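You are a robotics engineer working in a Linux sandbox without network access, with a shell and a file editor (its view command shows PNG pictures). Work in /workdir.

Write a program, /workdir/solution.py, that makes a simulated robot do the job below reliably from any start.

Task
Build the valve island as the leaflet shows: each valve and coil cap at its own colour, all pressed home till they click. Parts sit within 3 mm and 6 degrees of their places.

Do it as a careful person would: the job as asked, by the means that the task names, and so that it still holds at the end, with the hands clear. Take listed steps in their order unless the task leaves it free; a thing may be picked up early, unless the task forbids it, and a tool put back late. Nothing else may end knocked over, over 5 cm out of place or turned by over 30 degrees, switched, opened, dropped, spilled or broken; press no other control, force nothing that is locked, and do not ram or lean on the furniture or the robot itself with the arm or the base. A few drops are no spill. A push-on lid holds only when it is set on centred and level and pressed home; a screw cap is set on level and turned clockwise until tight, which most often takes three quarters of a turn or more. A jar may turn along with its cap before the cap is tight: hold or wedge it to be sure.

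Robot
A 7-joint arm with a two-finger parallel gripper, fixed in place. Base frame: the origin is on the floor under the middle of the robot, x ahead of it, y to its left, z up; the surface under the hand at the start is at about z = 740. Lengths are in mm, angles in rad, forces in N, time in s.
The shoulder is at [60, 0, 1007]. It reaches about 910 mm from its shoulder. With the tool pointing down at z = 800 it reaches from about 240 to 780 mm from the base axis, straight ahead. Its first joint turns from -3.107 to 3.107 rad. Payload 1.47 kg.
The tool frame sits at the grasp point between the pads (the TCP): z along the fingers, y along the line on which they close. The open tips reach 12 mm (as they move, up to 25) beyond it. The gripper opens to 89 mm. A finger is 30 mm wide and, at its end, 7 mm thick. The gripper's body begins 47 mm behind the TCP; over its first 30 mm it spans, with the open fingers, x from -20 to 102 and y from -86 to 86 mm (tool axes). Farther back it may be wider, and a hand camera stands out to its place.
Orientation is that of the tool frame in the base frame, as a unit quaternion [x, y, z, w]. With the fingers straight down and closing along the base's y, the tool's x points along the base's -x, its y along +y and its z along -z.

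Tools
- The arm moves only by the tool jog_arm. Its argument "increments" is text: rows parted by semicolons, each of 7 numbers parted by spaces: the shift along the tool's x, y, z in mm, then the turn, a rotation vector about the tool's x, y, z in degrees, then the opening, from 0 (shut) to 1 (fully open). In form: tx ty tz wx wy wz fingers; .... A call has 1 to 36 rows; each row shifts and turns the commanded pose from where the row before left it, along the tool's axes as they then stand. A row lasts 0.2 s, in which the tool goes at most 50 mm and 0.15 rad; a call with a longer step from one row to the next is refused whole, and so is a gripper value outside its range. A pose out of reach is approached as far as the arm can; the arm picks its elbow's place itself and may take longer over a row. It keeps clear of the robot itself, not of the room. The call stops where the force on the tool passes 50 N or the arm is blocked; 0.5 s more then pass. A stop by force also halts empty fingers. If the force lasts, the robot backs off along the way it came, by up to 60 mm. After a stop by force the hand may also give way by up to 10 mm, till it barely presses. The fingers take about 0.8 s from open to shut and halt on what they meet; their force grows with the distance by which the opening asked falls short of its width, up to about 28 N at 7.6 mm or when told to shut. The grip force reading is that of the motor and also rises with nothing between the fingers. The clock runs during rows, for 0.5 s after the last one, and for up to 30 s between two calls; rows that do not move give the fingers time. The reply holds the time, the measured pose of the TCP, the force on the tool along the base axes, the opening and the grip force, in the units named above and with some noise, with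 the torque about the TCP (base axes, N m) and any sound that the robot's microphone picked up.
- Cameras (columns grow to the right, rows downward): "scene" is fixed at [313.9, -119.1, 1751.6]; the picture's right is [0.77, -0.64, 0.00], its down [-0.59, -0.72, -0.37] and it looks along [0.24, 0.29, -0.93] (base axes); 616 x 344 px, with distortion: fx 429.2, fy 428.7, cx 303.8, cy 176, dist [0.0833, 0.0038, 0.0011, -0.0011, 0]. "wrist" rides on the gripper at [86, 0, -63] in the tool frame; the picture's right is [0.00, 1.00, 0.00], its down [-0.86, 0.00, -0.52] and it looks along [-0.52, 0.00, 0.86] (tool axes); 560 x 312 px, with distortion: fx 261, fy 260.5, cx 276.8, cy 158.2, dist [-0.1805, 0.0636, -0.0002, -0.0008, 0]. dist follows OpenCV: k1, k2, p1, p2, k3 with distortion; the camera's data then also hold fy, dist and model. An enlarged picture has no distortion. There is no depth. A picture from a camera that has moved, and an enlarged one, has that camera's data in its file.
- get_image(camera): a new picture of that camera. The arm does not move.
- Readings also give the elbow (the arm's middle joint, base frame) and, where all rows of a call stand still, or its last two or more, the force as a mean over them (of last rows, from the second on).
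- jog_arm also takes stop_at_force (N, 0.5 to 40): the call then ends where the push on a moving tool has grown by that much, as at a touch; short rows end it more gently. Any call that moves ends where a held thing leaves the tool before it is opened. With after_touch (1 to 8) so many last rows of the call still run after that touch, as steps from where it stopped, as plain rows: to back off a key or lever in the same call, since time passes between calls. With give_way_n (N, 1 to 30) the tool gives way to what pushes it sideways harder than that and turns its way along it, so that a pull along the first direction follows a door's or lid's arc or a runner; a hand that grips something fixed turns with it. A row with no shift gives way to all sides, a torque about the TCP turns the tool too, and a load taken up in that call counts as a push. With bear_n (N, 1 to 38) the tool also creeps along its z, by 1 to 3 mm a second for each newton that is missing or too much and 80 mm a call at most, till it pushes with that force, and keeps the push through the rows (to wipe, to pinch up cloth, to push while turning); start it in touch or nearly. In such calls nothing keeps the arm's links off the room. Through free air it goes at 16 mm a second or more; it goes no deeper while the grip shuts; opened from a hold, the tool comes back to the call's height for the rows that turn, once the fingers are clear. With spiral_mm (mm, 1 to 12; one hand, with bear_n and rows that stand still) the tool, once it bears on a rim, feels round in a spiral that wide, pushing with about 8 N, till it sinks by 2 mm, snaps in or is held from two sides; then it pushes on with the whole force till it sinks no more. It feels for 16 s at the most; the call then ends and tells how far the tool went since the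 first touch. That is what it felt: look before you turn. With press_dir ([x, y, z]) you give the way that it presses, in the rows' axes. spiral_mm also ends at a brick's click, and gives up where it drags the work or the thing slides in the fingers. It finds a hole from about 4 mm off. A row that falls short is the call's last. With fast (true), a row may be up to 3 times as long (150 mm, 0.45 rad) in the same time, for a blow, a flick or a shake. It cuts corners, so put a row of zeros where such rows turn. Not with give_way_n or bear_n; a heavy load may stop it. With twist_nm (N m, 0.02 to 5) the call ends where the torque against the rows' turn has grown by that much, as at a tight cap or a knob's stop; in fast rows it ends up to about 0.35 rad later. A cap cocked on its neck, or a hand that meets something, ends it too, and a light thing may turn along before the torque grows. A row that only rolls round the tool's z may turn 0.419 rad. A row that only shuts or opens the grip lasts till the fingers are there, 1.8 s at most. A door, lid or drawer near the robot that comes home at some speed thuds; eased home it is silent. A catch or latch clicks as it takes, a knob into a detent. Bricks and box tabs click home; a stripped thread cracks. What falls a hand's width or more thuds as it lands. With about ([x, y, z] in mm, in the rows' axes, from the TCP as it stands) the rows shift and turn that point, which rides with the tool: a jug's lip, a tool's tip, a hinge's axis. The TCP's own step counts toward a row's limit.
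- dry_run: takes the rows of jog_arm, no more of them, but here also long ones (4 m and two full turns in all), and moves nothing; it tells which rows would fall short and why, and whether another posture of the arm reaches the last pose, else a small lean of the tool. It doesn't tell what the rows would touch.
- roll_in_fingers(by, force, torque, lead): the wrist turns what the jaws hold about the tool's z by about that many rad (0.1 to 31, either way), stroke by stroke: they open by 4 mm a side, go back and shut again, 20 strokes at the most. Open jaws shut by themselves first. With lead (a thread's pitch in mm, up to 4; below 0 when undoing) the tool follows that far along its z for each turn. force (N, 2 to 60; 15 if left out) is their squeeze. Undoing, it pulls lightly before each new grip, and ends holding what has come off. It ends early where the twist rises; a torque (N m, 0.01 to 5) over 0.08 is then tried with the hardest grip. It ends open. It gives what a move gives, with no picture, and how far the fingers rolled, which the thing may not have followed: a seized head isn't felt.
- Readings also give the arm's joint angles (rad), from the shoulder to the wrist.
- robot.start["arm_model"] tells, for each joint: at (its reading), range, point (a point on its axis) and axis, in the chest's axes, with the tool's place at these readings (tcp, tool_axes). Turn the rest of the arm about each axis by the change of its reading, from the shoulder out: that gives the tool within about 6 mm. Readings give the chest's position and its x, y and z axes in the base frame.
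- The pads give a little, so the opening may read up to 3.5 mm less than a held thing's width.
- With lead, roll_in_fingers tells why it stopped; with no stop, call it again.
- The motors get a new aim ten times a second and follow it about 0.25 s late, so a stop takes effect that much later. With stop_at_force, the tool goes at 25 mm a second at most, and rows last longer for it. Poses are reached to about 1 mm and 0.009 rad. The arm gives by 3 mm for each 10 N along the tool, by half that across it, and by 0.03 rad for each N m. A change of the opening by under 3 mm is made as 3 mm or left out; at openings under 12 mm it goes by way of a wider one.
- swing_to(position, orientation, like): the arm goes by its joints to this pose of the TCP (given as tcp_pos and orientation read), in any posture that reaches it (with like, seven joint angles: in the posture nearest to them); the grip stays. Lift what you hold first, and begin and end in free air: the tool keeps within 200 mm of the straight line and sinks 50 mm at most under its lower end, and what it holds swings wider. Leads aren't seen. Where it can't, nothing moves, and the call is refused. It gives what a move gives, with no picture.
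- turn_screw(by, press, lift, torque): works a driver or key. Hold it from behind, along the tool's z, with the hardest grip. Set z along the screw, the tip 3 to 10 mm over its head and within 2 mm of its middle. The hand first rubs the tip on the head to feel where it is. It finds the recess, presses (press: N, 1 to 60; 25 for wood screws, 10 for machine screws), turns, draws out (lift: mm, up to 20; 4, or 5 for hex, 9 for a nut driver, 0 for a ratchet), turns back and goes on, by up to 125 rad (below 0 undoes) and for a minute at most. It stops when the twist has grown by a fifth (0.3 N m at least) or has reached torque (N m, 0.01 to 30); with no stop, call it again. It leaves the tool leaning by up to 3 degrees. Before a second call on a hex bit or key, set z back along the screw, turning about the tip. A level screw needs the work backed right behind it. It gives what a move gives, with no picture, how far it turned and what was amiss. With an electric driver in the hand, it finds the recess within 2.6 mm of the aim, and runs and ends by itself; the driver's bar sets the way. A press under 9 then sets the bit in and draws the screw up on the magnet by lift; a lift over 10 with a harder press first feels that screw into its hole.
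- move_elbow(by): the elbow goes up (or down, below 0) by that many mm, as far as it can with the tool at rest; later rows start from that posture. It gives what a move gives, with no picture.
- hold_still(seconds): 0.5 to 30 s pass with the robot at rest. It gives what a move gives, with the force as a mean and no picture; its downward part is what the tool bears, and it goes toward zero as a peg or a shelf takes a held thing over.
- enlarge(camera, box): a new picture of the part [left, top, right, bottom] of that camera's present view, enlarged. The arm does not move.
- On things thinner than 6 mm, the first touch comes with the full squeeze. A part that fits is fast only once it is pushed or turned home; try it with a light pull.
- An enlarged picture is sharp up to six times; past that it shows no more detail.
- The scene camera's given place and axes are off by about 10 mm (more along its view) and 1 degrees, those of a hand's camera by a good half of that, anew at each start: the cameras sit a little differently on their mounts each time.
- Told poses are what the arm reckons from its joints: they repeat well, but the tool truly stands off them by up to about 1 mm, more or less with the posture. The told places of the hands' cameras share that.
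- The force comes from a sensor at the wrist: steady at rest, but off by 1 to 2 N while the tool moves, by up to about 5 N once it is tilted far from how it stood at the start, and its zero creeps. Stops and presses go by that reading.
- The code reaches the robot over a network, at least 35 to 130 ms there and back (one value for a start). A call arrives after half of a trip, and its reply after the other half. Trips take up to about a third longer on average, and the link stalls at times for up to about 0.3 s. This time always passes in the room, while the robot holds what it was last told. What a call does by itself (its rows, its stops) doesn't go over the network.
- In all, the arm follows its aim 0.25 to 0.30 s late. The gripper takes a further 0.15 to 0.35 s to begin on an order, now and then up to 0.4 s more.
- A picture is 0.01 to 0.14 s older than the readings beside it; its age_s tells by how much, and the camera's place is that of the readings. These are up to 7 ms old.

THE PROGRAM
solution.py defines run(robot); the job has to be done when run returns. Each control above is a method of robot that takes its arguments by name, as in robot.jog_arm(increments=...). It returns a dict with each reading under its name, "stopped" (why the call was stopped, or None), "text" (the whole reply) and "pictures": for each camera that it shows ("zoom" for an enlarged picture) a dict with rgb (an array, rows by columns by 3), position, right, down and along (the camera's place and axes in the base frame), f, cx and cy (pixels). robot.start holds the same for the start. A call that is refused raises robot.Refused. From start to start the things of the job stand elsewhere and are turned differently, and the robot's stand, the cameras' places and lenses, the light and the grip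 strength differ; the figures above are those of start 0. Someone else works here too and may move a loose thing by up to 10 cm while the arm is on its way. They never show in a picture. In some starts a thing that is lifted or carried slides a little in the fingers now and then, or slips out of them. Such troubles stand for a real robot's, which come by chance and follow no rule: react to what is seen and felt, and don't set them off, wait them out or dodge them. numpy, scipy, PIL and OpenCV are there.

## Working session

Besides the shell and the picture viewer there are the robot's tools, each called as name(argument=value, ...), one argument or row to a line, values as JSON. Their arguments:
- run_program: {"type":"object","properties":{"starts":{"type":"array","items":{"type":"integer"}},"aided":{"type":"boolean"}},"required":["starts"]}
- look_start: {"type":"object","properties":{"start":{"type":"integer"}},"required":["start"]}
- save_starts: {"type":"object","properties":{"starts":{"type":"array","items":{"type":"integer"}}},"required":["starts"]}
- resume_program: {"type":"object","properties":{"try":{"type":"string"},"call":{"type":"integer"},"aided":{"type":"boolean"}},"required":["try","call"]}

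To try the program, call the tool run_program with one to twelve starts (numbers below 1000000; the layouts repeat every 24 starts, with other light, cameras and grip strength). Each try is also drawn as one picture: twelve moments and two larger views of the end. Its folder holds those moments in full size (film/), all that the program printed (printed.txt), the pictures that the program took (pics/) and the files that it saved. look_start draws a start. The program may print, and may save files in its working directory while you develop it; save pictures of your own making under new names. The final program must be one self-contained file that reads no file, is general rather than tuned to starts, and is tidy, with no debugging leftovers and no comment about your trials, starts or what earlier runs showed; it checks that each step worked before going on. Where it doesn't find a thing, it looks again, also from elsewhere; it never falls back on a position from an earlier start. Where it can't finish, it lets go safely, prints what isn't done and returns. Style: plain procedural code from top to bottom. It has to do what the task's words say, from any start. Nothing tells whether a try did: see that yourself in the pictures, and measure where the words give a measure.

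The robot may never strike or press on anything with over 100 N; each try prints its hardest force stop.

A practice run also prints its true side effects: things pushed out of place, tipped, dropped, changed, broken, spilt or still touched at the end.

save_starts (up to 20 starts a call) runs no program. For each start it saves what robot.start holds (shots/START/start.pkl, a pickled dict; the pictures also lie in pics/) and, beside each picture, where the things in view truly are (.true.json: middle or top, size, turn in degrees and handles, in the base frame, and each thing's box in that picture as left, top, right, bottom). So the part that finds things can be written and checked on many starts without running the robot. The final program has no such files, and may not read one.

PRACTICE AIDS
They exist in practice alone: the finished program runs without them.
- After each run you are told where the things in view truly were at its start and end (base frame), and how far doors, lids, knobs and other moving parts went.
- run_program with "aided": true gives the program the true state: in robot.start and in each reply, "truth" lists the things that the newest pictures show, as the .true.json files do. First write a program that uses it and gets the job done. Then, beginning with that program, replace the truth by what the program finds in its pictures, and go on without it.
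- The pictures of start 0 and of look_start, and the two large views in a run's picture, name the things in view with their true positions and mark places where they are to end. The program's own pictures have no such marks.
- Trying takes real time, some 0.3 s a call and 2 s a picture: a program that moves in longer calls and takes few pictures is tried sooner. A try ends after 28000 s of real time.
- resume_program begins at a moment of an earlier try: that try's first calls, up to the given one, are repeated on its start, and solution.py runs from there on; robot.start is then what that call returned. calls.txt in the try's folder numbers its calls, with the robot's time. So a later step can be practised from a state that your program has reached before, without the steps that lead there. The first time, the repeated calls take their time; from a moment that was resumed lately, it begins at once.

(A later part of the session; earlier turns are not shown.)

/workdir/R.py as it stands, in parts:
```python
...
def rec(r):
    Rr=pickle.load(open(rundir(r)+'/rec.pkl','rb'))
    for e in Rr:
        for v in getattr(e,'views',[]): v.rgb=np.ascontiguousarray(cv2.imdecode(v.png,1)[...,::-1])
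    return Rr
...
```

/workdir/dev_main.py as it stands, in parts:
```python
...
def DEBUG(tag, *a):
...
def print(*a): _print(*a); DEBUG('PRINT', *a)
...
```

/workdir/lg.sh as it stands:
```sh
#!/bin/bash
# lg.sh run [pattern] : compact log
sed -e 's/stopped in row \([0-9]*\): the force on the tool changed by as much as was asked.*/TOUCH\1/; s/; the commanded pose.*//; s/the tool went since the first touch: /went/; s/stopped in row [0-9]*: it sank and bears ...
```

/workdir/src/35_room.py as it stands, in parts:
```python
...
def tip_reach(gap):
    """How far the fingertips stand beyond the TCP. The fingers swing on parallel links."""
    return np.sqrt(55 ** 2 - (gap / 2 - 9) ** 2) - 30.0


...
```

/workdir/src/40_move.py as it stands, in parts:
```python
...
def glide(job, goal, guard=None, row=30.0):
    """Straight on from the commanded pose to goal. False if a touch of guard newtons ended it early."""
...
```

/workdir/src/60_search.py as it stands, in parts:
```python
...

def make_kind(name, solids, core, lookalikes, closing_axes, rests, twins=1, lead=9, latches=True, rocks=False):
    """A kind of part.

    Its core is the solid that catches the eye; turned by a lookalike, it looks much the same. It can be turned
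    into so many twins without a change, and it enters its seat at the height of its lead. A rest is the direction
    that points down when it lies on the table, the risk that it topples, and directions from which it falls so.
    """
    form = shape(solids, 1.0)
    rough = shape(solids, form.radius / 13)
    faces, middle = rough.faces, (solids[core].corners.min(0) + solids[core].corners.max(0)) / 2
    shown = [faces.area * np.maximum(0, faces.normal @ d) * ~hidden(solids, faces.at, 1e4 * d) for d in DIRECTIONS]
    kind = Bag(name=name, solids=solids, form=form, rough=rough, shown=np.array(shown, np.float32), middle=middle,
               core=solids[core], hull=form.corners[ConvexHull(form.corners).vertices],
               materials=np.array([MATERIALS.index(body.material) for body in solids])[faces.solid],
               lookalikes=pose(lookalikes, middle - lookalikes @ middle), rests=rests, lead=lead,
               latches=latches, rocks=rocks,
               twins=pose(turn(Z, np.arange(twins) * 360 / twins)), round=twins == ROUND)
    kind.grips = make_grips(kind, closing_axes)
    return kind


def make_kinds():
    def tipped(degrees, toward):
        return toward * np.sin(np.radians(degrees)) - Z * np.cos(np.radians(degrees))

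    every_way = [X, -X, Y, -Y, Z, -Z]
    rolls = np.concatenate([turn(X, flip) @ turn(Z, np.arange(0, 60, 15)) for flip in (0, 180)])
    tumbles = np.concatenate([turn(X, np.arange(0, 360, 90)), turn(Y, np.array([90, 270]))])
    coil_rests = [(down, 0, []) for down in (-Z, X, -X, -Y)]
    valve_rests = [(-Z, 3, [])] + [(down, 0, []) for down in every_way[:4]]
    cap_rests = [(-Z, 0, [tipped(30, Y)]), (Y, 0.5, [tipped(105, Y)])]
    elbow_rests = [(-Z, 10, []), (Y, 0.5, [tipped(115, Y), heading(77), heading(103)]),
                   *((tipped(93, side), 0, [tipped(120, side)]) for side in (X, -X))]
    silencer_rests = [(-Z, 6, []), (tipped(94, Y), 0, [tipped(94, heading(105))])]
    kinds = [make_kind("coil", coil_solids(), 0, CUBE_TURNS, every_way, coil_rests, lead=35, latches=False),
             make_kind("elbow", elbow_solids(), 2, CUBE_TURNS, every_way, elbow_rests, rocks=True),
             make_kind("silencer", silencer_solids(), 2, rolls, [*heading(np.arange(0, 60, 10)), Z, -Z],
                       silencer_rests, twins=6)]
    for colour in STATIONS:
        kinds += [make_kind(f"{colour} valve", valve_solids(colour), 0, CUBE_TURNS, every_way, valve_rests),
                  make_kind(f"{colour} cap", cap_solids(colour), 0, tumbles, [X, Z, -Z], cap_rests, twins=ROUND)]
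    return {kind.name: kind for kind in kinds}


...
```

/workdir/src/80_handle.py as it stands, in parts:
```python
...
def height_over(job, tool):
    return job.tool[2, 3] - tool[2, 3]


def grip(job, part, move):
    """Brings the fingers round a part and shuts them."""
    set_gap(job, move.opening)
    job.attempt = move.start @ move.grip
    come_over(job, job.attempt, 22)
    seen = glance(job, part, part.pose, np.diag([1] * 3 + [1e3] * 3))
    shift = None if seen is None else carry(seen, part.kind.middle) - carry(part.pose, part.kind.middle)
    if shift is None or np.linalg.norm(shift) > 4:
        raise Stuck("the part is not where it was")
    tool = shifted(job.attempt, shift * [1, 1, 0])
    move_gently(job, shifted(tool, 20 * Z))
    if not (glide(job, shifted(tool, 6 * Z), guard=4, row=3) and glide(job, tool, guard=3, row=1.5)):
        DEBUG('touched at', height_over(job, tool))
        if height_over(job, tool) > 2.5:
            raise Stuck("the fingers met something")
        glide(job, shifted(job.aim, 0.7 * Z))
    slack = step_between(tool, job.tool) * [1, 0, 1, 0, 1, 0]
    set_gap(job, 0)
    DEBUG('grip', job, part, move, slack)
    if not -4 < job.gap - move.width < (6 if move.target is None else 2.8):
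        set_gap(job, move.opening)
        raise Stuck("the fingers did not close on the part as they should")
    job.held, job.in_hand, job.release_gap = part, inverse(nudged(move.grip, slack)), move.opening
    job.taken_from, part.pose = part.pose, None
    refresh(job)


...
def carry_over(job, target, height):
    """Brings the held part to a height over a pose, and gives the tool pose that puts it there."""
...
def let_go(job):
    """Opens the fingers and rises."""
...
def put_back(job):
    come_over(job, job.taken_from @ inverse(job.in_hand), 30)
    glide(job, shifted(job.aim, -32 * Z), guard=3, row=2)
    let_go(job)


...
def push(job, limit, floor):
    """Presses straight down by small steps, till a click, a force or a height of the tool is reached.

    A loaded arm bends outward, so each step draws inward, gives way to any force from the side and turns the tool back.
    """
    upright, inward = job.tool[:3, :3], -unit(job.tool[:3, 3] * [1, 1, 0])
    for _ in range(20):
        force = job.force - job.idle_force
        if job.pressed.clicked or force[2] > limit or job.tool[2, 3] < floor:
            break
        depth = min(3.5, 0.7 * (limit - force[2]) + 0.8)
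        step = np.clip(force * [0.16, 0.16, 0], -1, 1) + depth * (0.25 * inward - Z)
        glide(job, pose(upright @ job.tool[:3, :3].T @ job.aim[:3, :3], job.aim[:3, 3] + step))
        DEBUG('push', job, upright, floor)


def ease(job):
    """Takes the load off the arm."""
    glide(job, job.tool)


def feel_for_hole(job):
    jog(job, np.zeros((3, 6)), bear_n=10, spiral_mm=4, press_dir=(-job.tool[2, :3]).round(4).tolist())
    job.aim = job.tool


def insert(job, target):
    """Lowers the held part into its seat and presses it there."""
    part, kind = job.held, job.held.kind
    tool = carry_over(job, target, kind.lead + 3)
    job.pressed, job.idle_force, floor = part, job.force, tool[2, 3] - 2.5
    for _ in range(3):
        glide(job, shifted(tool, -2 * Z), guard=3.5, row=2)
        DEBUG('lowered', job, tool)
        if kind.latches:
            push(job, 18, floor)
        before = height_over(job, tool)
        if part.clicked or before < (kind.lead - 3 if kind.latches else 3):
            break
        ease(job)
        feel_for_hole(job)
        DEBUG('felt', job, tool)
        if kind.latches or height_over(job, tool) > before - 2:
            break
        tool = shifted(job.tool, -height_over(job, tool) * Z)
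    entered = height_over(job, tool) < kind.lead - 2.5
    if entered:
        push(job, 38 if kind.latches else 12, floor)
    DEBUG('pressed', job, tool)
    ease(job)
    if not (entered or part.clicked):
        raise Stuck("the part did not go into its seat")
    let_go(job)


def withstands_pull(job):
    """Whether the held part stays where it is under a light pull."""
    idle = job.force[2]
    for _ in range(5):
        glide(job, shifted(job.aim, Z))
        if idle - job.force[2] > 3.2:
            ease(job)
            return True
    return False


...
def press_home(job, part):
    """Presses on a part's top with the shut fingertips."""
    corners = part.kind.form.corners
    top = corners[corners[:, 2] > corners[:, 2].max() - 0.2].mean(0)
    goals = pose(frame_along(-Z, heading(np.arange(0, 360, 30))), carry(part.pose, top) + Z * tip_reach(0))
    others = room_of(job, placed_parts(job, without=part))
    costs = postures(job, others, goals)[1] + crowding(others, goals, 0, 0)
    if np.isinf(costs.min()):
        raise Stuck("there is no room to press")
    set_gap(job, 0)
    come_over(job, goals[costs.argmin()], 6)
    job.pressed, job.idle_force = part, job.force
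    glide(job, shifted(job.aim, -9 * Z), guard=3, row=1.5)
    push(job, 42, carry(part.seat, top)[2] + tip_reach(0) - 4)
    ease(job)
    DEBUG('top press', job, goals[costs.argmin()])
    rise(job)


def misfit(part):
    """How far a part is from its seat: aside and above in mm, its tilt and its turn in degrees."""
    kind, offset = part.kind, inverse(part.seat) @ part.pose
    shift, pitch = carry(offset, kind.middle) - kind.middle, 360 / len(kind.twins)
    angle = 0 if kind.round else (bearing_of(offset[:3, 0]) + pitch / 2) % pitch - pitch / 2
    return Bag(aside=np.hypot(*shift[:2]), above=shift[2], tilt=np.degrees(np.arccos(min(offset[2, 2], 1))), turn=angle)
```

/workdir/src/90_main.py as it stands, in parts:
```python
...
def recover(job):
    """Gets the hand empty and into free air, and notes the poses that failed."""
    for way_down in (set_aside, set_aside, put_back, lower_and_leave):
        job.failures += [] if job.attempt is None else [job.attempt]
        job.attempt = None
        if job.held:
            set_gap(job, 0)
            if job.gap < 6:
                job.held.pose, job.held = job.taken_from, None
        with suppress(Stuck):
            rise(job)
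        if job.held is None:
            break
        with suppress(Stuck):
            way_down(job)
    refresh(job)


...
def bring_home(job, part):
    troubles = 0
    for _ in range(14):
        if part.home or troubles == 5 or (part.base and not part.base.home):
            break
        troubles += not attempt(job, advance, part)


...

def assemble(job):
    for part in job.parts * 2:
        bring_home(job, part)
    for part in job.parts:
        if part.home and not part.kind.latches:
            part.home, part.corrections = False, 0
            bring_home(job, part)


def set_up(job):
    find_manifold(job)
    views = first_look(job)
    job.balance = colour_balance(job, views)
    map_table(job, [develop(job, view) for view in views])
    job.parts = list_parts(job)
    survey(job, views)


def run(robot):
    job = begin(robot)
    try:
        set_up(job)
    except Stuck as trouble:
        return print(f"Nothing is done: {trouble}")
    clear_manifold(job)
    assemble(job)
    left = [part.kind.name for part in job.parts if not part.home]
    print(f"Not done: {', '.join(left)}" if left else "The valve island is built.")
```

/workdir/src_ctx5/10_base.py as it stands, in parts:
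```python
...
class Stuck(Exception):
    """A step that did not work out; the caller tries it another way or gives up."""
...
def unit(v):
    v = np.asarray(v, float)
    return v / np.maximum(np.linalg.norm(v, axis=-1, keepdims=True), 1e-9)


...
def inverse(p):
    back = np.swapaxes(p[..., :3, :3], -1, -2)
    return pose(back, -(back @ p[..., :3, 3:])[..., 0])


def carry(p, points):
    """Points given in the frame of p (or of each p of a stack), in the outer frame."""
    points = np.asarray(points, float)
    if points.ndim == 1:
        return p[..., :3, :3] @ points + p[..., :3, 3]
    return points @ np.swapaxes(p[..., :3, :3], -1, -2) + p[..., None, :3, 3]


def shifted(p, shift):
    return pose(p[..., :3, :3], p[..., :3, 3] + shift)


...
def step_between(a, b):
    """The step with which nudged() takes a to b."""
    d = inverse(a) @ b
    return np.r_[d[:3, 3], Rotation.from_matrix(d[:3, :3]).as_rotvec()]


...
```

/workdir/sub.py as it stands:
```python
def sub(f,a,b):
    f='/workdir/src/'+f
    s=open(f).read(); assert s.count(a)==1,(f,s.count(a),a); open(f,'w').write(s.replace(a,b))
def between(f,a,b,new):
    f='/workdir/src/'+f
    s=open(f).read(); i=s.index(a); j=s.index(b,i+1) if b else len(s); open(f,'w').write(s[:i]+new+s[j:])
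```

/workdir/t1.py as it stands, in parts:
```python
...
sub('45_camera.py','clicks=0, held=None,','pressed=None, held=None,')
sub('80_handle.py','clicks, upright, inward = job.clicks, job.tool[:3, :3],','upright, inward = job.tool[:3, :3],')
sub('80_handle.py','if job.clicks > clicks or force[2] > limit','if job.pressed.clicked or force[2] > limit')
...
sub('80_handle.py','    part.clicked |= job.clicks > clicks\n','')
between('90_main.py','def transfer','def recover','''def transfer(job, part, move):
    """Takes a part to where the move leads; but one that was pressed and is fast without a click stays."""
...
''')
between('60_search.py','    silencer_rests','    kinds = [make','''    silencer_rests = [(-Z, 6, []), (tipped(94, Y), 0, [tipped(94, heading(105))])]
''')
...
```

```bash
cd /workdir && ./lg.sh 032_start57 | awk -F'[][]' '$2>=375 && $2<=470' | grep -v push; ./lg.sh 032_start57 | awk -F'[][]' '$2>=570 && $2<=760' | grep -v "push\|misfit"; ls runs/032_start57/ runs/032_start57/pics | head -30
```

```text
[378] inspect: coil n3 c0.90 e0.65 err[-0.3 0.2 -0.4] tilt 0/0 yaw 21/21
[378] misfit: 128.4 -60.4 0.4 110.7 False
[378] move: coil cost 2.0 axis [1. 0. 0.] lean 15/15 w24.0 open 32.0 way 0 at [ 60. 138. -32.]
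[382] glance: coil n1 c0.00 e0.11 err[ 28.8 -80.8 -0.4] tilt 0/0 yaw 21/23 near 0.11 far 0.11 moved [0. 0. 0. 0. 0. 0.]
[382] PRINT: coil: the part is not where it was
[389] inspect: coil n3 c0.03 e0.14 err[ 52.7 -111.5 46.2] tilt 112/0 yaw -146/23
[430] survey: missing []
[436] inspect: coil n3 c0.86 e0.64 err[ 0.1 -0.2 -0.3] tilt 2/0 yaw 23/23
[436] misfit: 131.8 -60.2 1.7 113.1 False
[436] move: coil cost 1.7 axis [1. 0. 0.] lean 2/0 w24.0 open 32.0 way 0 at [-21. 110. -32.]
[440] glance: coil n1 c0.97 e0.66 err[ 0.4 -0.2 -0.3] tilt 1/0 yaw 23/23 near 0.66 far 0.69 moved [-0.1 0.5 -0. 0.3 0. -0.1]
[444] grip: gap 24.4 for 24.0 slack [ 0.2 -0. 0.4 0. -0.1 0. ] F[-0.6, -0.1, -0.1]
[448] glance: coil n1 c0.92 e0.58 err[-0.5 0.5 0.4] tilt 0/2 yaw -90/-90 near 0.58 far 0.59 moved [-0. -0.1 0.1 0. -0. -0. ]
[450] lowered: [ 0.1 -0.2 0.6] F[-0.8, -0.1, -0.2] gap 24.1 stops so far: 1, the hardest at 50 N ; TOUCH20
[453] pressed: [0.2 0.1 0.1] F[-3.7, -0.8, 12.7] gap 24.1 stops so far: 1, the hardest at 50 N
[463] inspect: coil n3 c0.84 e0.70 err[-1. 0.3 -0.3] tilt 1/0 yaw -90/-90
[463] misfit: 0.5 -0.2 1.1 0.0 False
[571] inspect: red cap n3 c1.00 e0.68 err[-0.5 0.1 0.1] tilt 1/0 yaw -57/129
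[577] inspect: yellow cap n3 c0.99 e0.69 err[-0. 0.6 0.4] tilt 1/0 yaw -1/-160
[577] move: yellow cap cost 1.4 axis [1. 0. 0.] lean 1/0 w19.0 open 26.0 way 0 at [ 23. -166. -32.]
[581] glance: yellow cap n1 c1.00 e0.66 err[0. 0.5 0.4] tilt 1/0 yaw -41/-160 near 0.66 far 0.68 moved [-0.1 0.1 -0.1 0. 0. 0. ]
[585] grip: gap 18.8 for 19.0 slack [-0.4 0. -0.7 0. 0.1 0. ] F[-0.7, -0.3, -0.7]
[589] glance: yellow cap n1 c0.99 e0.59 err[-0.6 0.3 -0.1] tilt 0/1 yaw -90/152 near 0.59 far 0.60 moved [-0.2 0. -0.1 0. 0.1 0. ]
[591] lowered: [0.2 0.4 1.5] F[-0.5, -0.7, 0.1] gap 18.8 stops so far: 1, the hardest at 50 N ; TOUCH8
[597] [-1.1, 0.0, 22.3] heard: snap ; stops so far: 1, the hardest at 50 N
[597] pressed: [ 0.2 0.2 -2.6] F[-1.1, 0.0, 22.3] gap 18.8 heard: snap ; stops so far: 1, the hardest at 50 N
[606] inspect: yellow cap n3 c1.00 e0.72 err[-0.6 0.3 -0. ] tilt 1/0 yaw 34/154
[612] inspect: silencer n3 c0.95 e0.56 err[-1.1 0.2 0.4] tilt 94/94 yaw 134/-52
[612] move: silencer cost 5.8 axis [1. 0. 0.] lean 49/45 w13.4 open 22.0 way 0 at [ 53. -56. -24.]
[616] glance: silencer n1 c0.98 e0.63 err[-1.2 0.3 0.4] tilt 94/94 yaw -46/-52 near 0.63 far 0.66 moved [-0.1 -0.1 -0. 0. 0. -0. ]
[620] grip: gap 12.3 for 13.4 slack [ 0.1 0. -0.4 0. -0.1 -0. ] F[-0.4, -0.7, -0.8]
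[626] glance: silencer n1 c0.90 e0.50 err[-0.2 -0.3 0.9] tilt 0/1 yaw -150/-90 near 0.50 far 0.53 moved [-0.1 0.1 -0. 0. 0. 0. ]
[628] lowered: [0.1 0.8 1. ] F[-0.6, -0.2, 0.0] gap 12.3 stops so far: 1, the hardest at 50 N ; TOUCH8
[633] [0.0, -1.6, 22.2] heard: snap ; stops so far: 1, the hardest at 50 N
[633] pressed: [ 0.5 1. -0.6] F[0.0, -1.6, 22.2] gap 12.3 heard: snap ; stops so far: 1, the hardest at 50 N
[642] inspect: silencer n3 c0.98 e0.65 err[-0.6 0.5 0.3] tilt 0/0 yaw -149/-89
[648] inspect: silencer n3 c0.98 e0.63 err[ 0.6 -0.7 0.4] tilt 94/94 yaw -149/38
[648] move: silencer cost 11.5 axis [1. 0. 0.] lean 4/4 w15.0 open 22.0 way 5 at [ 209. -134. -24.]
[652] glance: silencer n1 c0.98 e0.59 err[ 0.5 -0.6 0.5] tilt 94/94 yaw 38/38 near 0.59 far 0.57 moved [-0.1 -0. -0. -0. 0. 0. ]
[656] grip: gap 16.8 for 15.0 slack [ 0.3 0. -0. -0. -0. -0. ] F[-0.4, 0.0, -0.9]
[660] glance: silencer n1 c0.96 e0.59 err[-0.5 0.4 0.3] tilt 94/94 yaw -0/180 near 0.59 far 0.61 moved [-0.2 0. -0.1 0. 0. 0. ]
[662] set down at: -0.9
[673] inspect: silencer n3 c0.95 e0.56 err[-0.5 0. 0.4] tilt 95/94 yaw -173/180
[673] move: silencer cost 5.8 axis [1. 0. 0.] lean 50/45 w13.4 open 22.0 way 0 at [ 16. -170. -24.]
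[678] glance: silencer n1 c0.96 e0.57 err[-0.2 0.3 0.4] tilt 95/94 yaw 180/180 near 0.57 far 0.60 moved [-0.2 -0.3 -0.2 -0. 0. 0. ]
[682] grip: gap 12.3 for 13.4 slack [ 0.5 -0. 0.3 0. -0.1 0. ] F[-0.3, -0.3, -0.8]
[689] glance: silencer n1 c0.94 e0.49 err[-0.2 -0.5 0.5] tilt 0/1 yaw 150/150 near 0.49 far 0.54 moved [-0.1 -0.1 -0.1 -0. 0. -0. ]
[691] lowered: [0.3 0.2 0.5] F[0.1, 0.0, -0.9] gap 12.3 stops so far: 1, the hardest at 50 N ; TOUCH7
[694] [-0.8, 0.1, 13.9] heard: snap ; stops so far: 1, the hardest at 50 N
[694] pressed: [ 0.7 0. -1. ] F[-0.8, 0.1, 13.9] gap 12.3 heard: snap ; stops so far: 1, the hardest at 50 N
[703] inspect: silencer n3 c0.97 e0.67 err[-0.5 0.6 0.4] tilt 1/0 yaw -29/150
[709] inspect: elbow n3 c0.93 e0.54 err[-1.8 1.4 -0.4] tilt 95/94 yaw 92/94
[709] move: elbow cost 14.5 axis [-0.1 1. 0. ] lean 5/6 w28.3 open 42.0 way 8 at [-139. -118. -22.]
[713] glance: elbow n1 c0.92 e0.48 err[-1.6 1.1 -0.3] tilt 95/94 yaw 93/94 near 0.48 far 0.51 moved [-0.2 0.3 -0.1 0. 0.1 0.1]
[717] grip: gap 27.7 for 28.3 slack [ 0. 0. 0.5 -0. 0. -0. ] F[-0.5, -0.4, -1.2]
[721] glance: elbow n1 c0.93 e0.50 err[-0.5 0.5 0.4] tilt 93/93 yaw 0/-12 near 0.50 far 0.55 moved [-0.2 -0.1 -0.1 0. 0.1 -0.1]
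[723] set down at: 1.0
[732] inspect: elbow n3 c0.91 e0.56 err[-0.3 1. -0.6] tilt 96/94 yaw 44/49
[732] move: elbow cost 11.2 axis [-0. 0. -1.] lean 60/22 w37.0 open 48.0 way 32 at [ -2. -186. -22.]
[738] glance: elbow n1 c0.90 e0.55 err[-0.3 1.3 -0.6] tilt 96/94 yaw 44/49 near 0.55 far 0.57 moved [-0.2 0. -0.2 0. 0. -0. ]
[742] grip: gap 37.2 for 37.0 slack [-0.5 -0. -0. 0. 0.1 -0. ] F[-0.6, -0.3, -1.5]
[748] glance: elbow n1 c0.93 e0.50 err[-0. -0.1 1.1] tilt 90/90 yaw 90/89 near 0.50 far 0.57 moved [ 0.1 0.1 0.1 -0. -0. 0. ]
[750] set down at: -2.0
[759] inspect: elbow n3 c0.87 e0.50 err[0.1 0.2 1.5] tilt 89/91 yaw 90/91
[759] move: elbow cost 3.8 axis [-1. 0. -0.] lean 44/45 w16.1 open 24.0 way 0 at [ -2. -153. -23.]
runs/032_start57/:
calls.txt
film
film.png
log.txt
pics
printed.txt
rec.pkl
solution.py

runs/032_start57/pics:
000_scene.json
000_scene.png
000_wrist.json
000_wrist.png
002_zoom.json
002_zoom.png
005_zoom.json
005_zoom.png
007_zoom.json
007_zoom.png
011_zoom.json
011_zoom.png
014_zoom.json
014_zoom.png
016_zoom.json
016_zoom.png
017_zoom.json
017_zoom.png
018_zoom.json
```

```bash
cd /workdir && python3 - <<'E'
from R import *
Rr=rec('032_start57')
last=None
for e in Rr:
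    if hasattr(e,'truth'):
        s=[(round(t['centre'][1]),round(t['yaw'])) for t in e.truth if t['name']=='solenoid coil' and t['centre'][2]>800 and t['centre'][1]<130]
        if s: print(e.call,e.tag,e.name,s)
E
./lg.sh 032_start58 | awk -F'[][]' '$2>=755 && $2<=805' | grep -v push;  ./lg.sh 032_start61 | awk -F'[][]' '$2>=243 && $2<=280' | grep -v push; ./lg.sh 032_start55 | awk -F'[][]' '$2>=305 && $2<=335' | grep -v push
```

```text
448 glance coil [(115, -90)]
463 inspect coil [(115, -90)]
471 inspect green cap [(115, -90)]
475 glance green cap [(115, -90)]
484 glance green cap [(115, -90)]
502 inspect green cap [(115, -90)]
508 inspect blue cap [(115, -90)]
512 glance blue cap [(115, -90)]
520 glance blue cap [(115, -90)]
536 inspect blue cap [(115, -90)]
543 inspect red cap [(115, -90)]
548 glance red cap [(115, -90)]
556 glance red cap [(115, -90)]
571 inspect red cap [(115, -90)]
577 inspect yellow cap [(115, -90)]
581 glance yellow cap [(115, -90)]
589 glance yellow cap [(115, -90)]
606 inspect yellow cap [(115, -105)]
612 inspect silencer [(115, -105)]
616 glance silencer [(115, -105)]
626 glance silencer [(115, -105)]
642 inspect silencer [(115, -105)]
648 inspect silencer [(115, -105)]
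652 glance silencer [(115, -105)]
660 glance silencer [(115, -105)]
673 inspect silencer [(115, -105)]
678 glance silencer [(115, -105)]
689 glance silencer [(115, -105)]
703 inspect silencer [(115, -105)]
709 inspect elbow [(115, -105)]
713 glance elbow [(115, -105)]
721 glance elbow [(115, -105)]
732 inspect elbow [(115, -105)]
738 glance elbow [(115, -105)]
748 glance elbow [(115, -105)]
759 inspect elbow [(115, -105)]
764 glance elbow [(115, -105)]
773 glance elbow [(115, -105)]
793 inspect elbow [(115, -105)]
800 inspect coil [(115, -105)]
808 inspect coil [(115, -105)]
815 inspect coil [(115, -105)]
821 inspect coil [(115, -105)]
825 glance coil [(115, -105)]
838 inspect coil [(115, -89)]
[757] inspect: elbow n3 c0.88 e0.51 err[ 0.8 -1. 0.2] tilt 94/94 yaw -117/-98
[757] misfit: 155.0 -39.7 94.2 63.5 False
[757] move: elbow cost 11.6 axis [ 0. -0. 1.] lean 16/65 w37.0 open 46.0 way 32 at [-175. -156. -22.]
[764] glance: elbow n1 c0.92 e0.56 err[ 0.9 -1.1 0. ] tilt 94/94 yaw -117/-98 near 0.56 far 0.57 moved [ 0.1 -0. 0.2 0.1 -0. -0.1]
[768] grip: gap 36.7 for 37.0 slack [ 0.2 -0. -0.2 0. -0. 0. ] F[-1.5, -0.5, 0.2]
[769] PRINT: elbow: the pose is out of reach
[781] inspect: elbow n3 c0.86 e0.56 err[ 0.5 -1.5 0. ] tilt 95/94 yaw -86/-85
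[781] misfit: 200.7 -39.5 95.1 94.2 False
[781] move: elbow cost 12.0 axis [ 0. -0. 1.] lean 16/68 w37.0 open 46.0 way 14 at [ -8. -175. -22.]
[785] glance: elbow n1 c0.91 e0.55 err[ 0.5 -1.6 -0.1] tilt 95/94 yaw -86/-85 near 0.55 far 0.57 moved [ 0.1 0. 0.1 0. -0. 0. ]
[789] grip: gap 37.1 for 37.0 slack [ 0. -0. 0.1 -0. -0. -0. ] F[-1.4, 0.0, 0.2]
[794] glance: elbow n1 c0.90 e0.52 err[ 0.2 -0.3 2.2] tilt 90/90 yaw -180/180 near 0.52 far 0.58 moved [-0. 0.1 0. 0. 0. 0. ]
[796] set down at: -2.3
[804] inspect: elbow n3 c0.86 e0.53 err[ 0.6 -0.3 1.7] tilt 89/91 yaw 180/-180
[804] misfit: 203.4 -39.5 89.2 -0.3 False
[804] move: elbow cost 5.5 axis [-1. 0. -0.] lean 29/60 w13.8 open 22.0 way 0 at [ 1. -185. -23.]
[243] inspect: yellow valve n3 c0.97 e0.63 err[-0.5 -0.9 -1.1] tilt 91/90 yaw -105/-163
[243] misfit: 245.7 -25.5 90.6 30.2 False
[243] move: yellow valve cost 5.2 axis [-0. -1. 0.] lean 1/0 w53.7 open 62.0 way 13 at [-182. -76. -11.]
[248] glance: yellow valve n1 c0.99 e0.59 err[-0.4 -1.1 -1.3] tilt 91/90 yaw -112/-163 near 0.59 far 0.63 moved [-0.2 0.1 0.1 -0.1 0.2 -0. ]
[252] grip: gap 54.0 for 53.7 slack [-0. 0. -0.1 0. -0. -0. ] F[1.1, -1.0, 0.3]
[256] glance: yellow valve n1 c1.00 e0.51 err[-1.4 0.7 -1.6] tilt 91/90 yaw 134/118 near 0.22 far 0.51 moved [-0.7 0.1 3.8 -0.1 1.1 -0.1] FAR
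[258] set down at: -1.0
[267] inspect: yellow valve n3 c0.96 e0.56 err[-1. -0. -0.3] tilt 90/90 yaw -103/129
[267] misfit: 299.7 -33.9 89.8 32.4 False
[267] move: yellow valve cost 3.0 axis [0. 1. 0.] lean 30/60 w53.7 open 62.0 way 0 at [ 269. -206. -20.]
[268] no way: [-0.68, -0.28, -0.04, 2.56, -0.42, 0.83, -1.51] [2.95, 0.55, 2.04, 2.71, -0.79, 0.31, -2.98]
[268] PRINT: yellow valve: no free way leads there
[274] inspect: yellow valve n3 c0.96 e0.59 err[-1.2 -0.1 -0.2] tilt 90/90 yaw -38/129
[274] misfit: 299.8 -33.7 89.9 96.5 False
[274] move: yellow valve cost 2.7 axis [ 0. -1. -0.] lean 45/45 w53.7 open 62.0 way 0 at [ 269. -207. -20.]
[280] glance: yellow valve n1 c0.96 e0.60 err[-0.6 0.2 -0.4] tilt 90/90 yaw 85/129 near 0.60 far 0.67 moved [-0.1 -0.7 0.2 -0.1 0.1 -0. ]
[311] inspect: coil n3 c0.90 e0.61 err[-1. 0.3 1.1] tilt 26/26 yaw -106/-106
[311] misfit: 210.3 -55.2 26.1 -16.0 False
[311] move: coil cost 2.9 axis [0. 1. 0.] lean 26/0 w28.0 open 36.0 way 0 at [162. 120. -26.]
[315] glance: coil n1 c0.97 e0.54 err[-0.8 0.2 1.1] tilt 26/26 yaw -106/-106 near 0.54 far 0.64 moved [-0.1 0.2 -0. 0.1 0. 0. ]
[319] grip: gap 0.0 for 28.0 slack [-0.2 0. -0.5 -0. 0.2 -0. ] F[0.5, 0.3, 3.7]
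[320] PRINT: coil: the fingers did not close on the part as they should
[327] inspect: coil n3 c0.88 e0.66 err[-0.7 -0.2 0.9] tilt 1/0 yaw -121/-121
[327] misfit: 236.5 -59.3 0.8 -31.3 False
[327] move: coil cost 1.8 axis [1. 0. 0.] lean 1/0 w24.0 open 32.0 way 0 at [176. 140. -31.]
[332] glance: coil n1 c0.90 e0.63 err[-0.7 -0.1 0.8] tilt 1/0 yaw -121/-121 near 0.63 far 0.66 moved [-0.1 -0. 0.1 -0. 0.1 0. ]
```

```bash
cd /workdir && cp -r src src_ctx6 && python3 - <<'E'
from sub import *
sub('80_handle.py', """    upright, inward = job.tool[:3, :3], -unit(job.tool[:3, 3] * [1, 1, 0])
    for _ in range(20):
        force = job.force - job.idle_force
        if job.pressed.clicked or force[2] > limit or job.tool[2, 3] < floor:""",
"""    upright, inward, clicked = job.tool[:3, :3], -unit(job.tool[:3, 3] * [1, 1, 0]), job.pressed.clicked
    for _ in range(20):
        force = job.force - job.idle_force
        if job.pressed.clicked != clicked or force[2] > limit or job.tool[2, 3] < floor:""")
sub('80_handle.py', """    job.taken_from, part.pose = part.pose, None
""", """    job.taken = Bag(pose=part.pose, gap=job.gap, in_hand=job.in_hand)
    part.pose = None
""")
sub('80_handle.py', "job.taken_from @ inverse(job.in_hand)", "job.taken.pose @ inverse(job.in_hand)")
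sub('90_main.py', "job.taken_from, None", "job.taken.pose, None")
between('80_handle.py', 'def insert(job, target):', 'def withstands_pull', '''def may_have_spun(job):
    """Whether the held part is one that can spin between the pads, and has slid in them."""
    slide = step_between(job.taken.in_hand, job.in_hand) * np.repeat([1, job.held.kind.form.radius], 3)
    return job.held.kind.spins and (abs(job.gap - job.taken.gap) > 0.25 or np.linalg.norm(slide) > 1.5)


def insert(job, target):
    """Lowers the held part into its seat and presses it there; if it may have spun, too lightly for a click."""
    part, kind = job.held, job.held.kind
    tool = carry_over(job, target, kind.lead + 3)
    job.pressed, job.idle_force, floor = part, job.force, tool[2, 3] - 2.5
    for _ in range(3):
        glide(job, shifted(tool, -2 * Z), guard=3.5, row=2)
        DEBUG('lowered', job, tool)
        most = 4 if may_have_spun(job) else 38 if kind.latches else 12
        if kind.latches:
            push(job, min(most, 18), floor)
        before = height_over(job, tool)
        if part.clicked or before < (kind.lead - 3 if kind.latches else 3):
            break
        ease(job)
        feel_for_hole(job)
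        DEBUG('felt', job, tool)
        if kind.latches or height_over(job, tool) > before - 2:
            break
        tool = shifted(job.tool, -height_over(job, tool) * Z)
    entered = height_over(job, tool) < kind.lead - 2.5
    if entered and not part.clicked:
        push(job, most, floor)
    DEBUG('pressed', job, tool)
    ease(job)
    if not (entered or part.clicked):
        raise Stuck("the part did not go into its seat")
    let_go(job)


''')
sub('80_handle.py', "    push(job, 42, carry(part.seat, top)[2] + tip_reach(0) - 4)", "    push(job, 25 if part.clicked else 42, carry(part.seat, top)[2] + tip_reach(0) - 4)")
sub('60_search.py', """def make_kind(name, solids, core, lookalikes, closing_axes, rests, twins=1, lead=9, latches=True, rocks=False):""",
"""def make_kind(name, solids, core, lookalikes, closing_axes, rests,
              twins=1, lead=9, latches=True, rocks=False, spins=False):""")
sub('60_search.py', "latches=latches, rocks=rocks,", "latches=latches, rocks=rocks, spins=spins,")
sub('60_search.py', "elbow_rests, rocks=True)", "elbow_rests, rocks=True, spins=True)")
sub('60_search.py', "silencer_rests, twins=6)", "silencer_rests, twins=6, spins=True)")
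between('90_main.py', 'def assemble(job):', 'def set_up', '''def assemble(job):
    """Brings all parts home. The coils can still turn under their caps, so they are checked again at the end."""
    for part in job.parts * 2:
        bring_home(job, part)
    coils = [part for part in job.parts if part.home and not part.kind.latches]
    for _ in range(3):
        for coil in coils:
            coil.home, coil.corrections = False, 0
            bring_home(job, coil)
        if all(coil.home and coil.corrections == 1 for coil in coils):
            break


def sits_well(part):
    off = part.home and misfit(part)
    return off and np.hypot(off.aside, off.above) < 3 and max(off.tilt, abs(off.turn)) < 6


''')
sub('90_main.py', "for part in job.parts if not part.home]", "for part in job.parts if not sits_well(part)]")
E
./build.sh; grep -n "taken_from" -r src dev_main.py
```

```text
1941 solution.py
```

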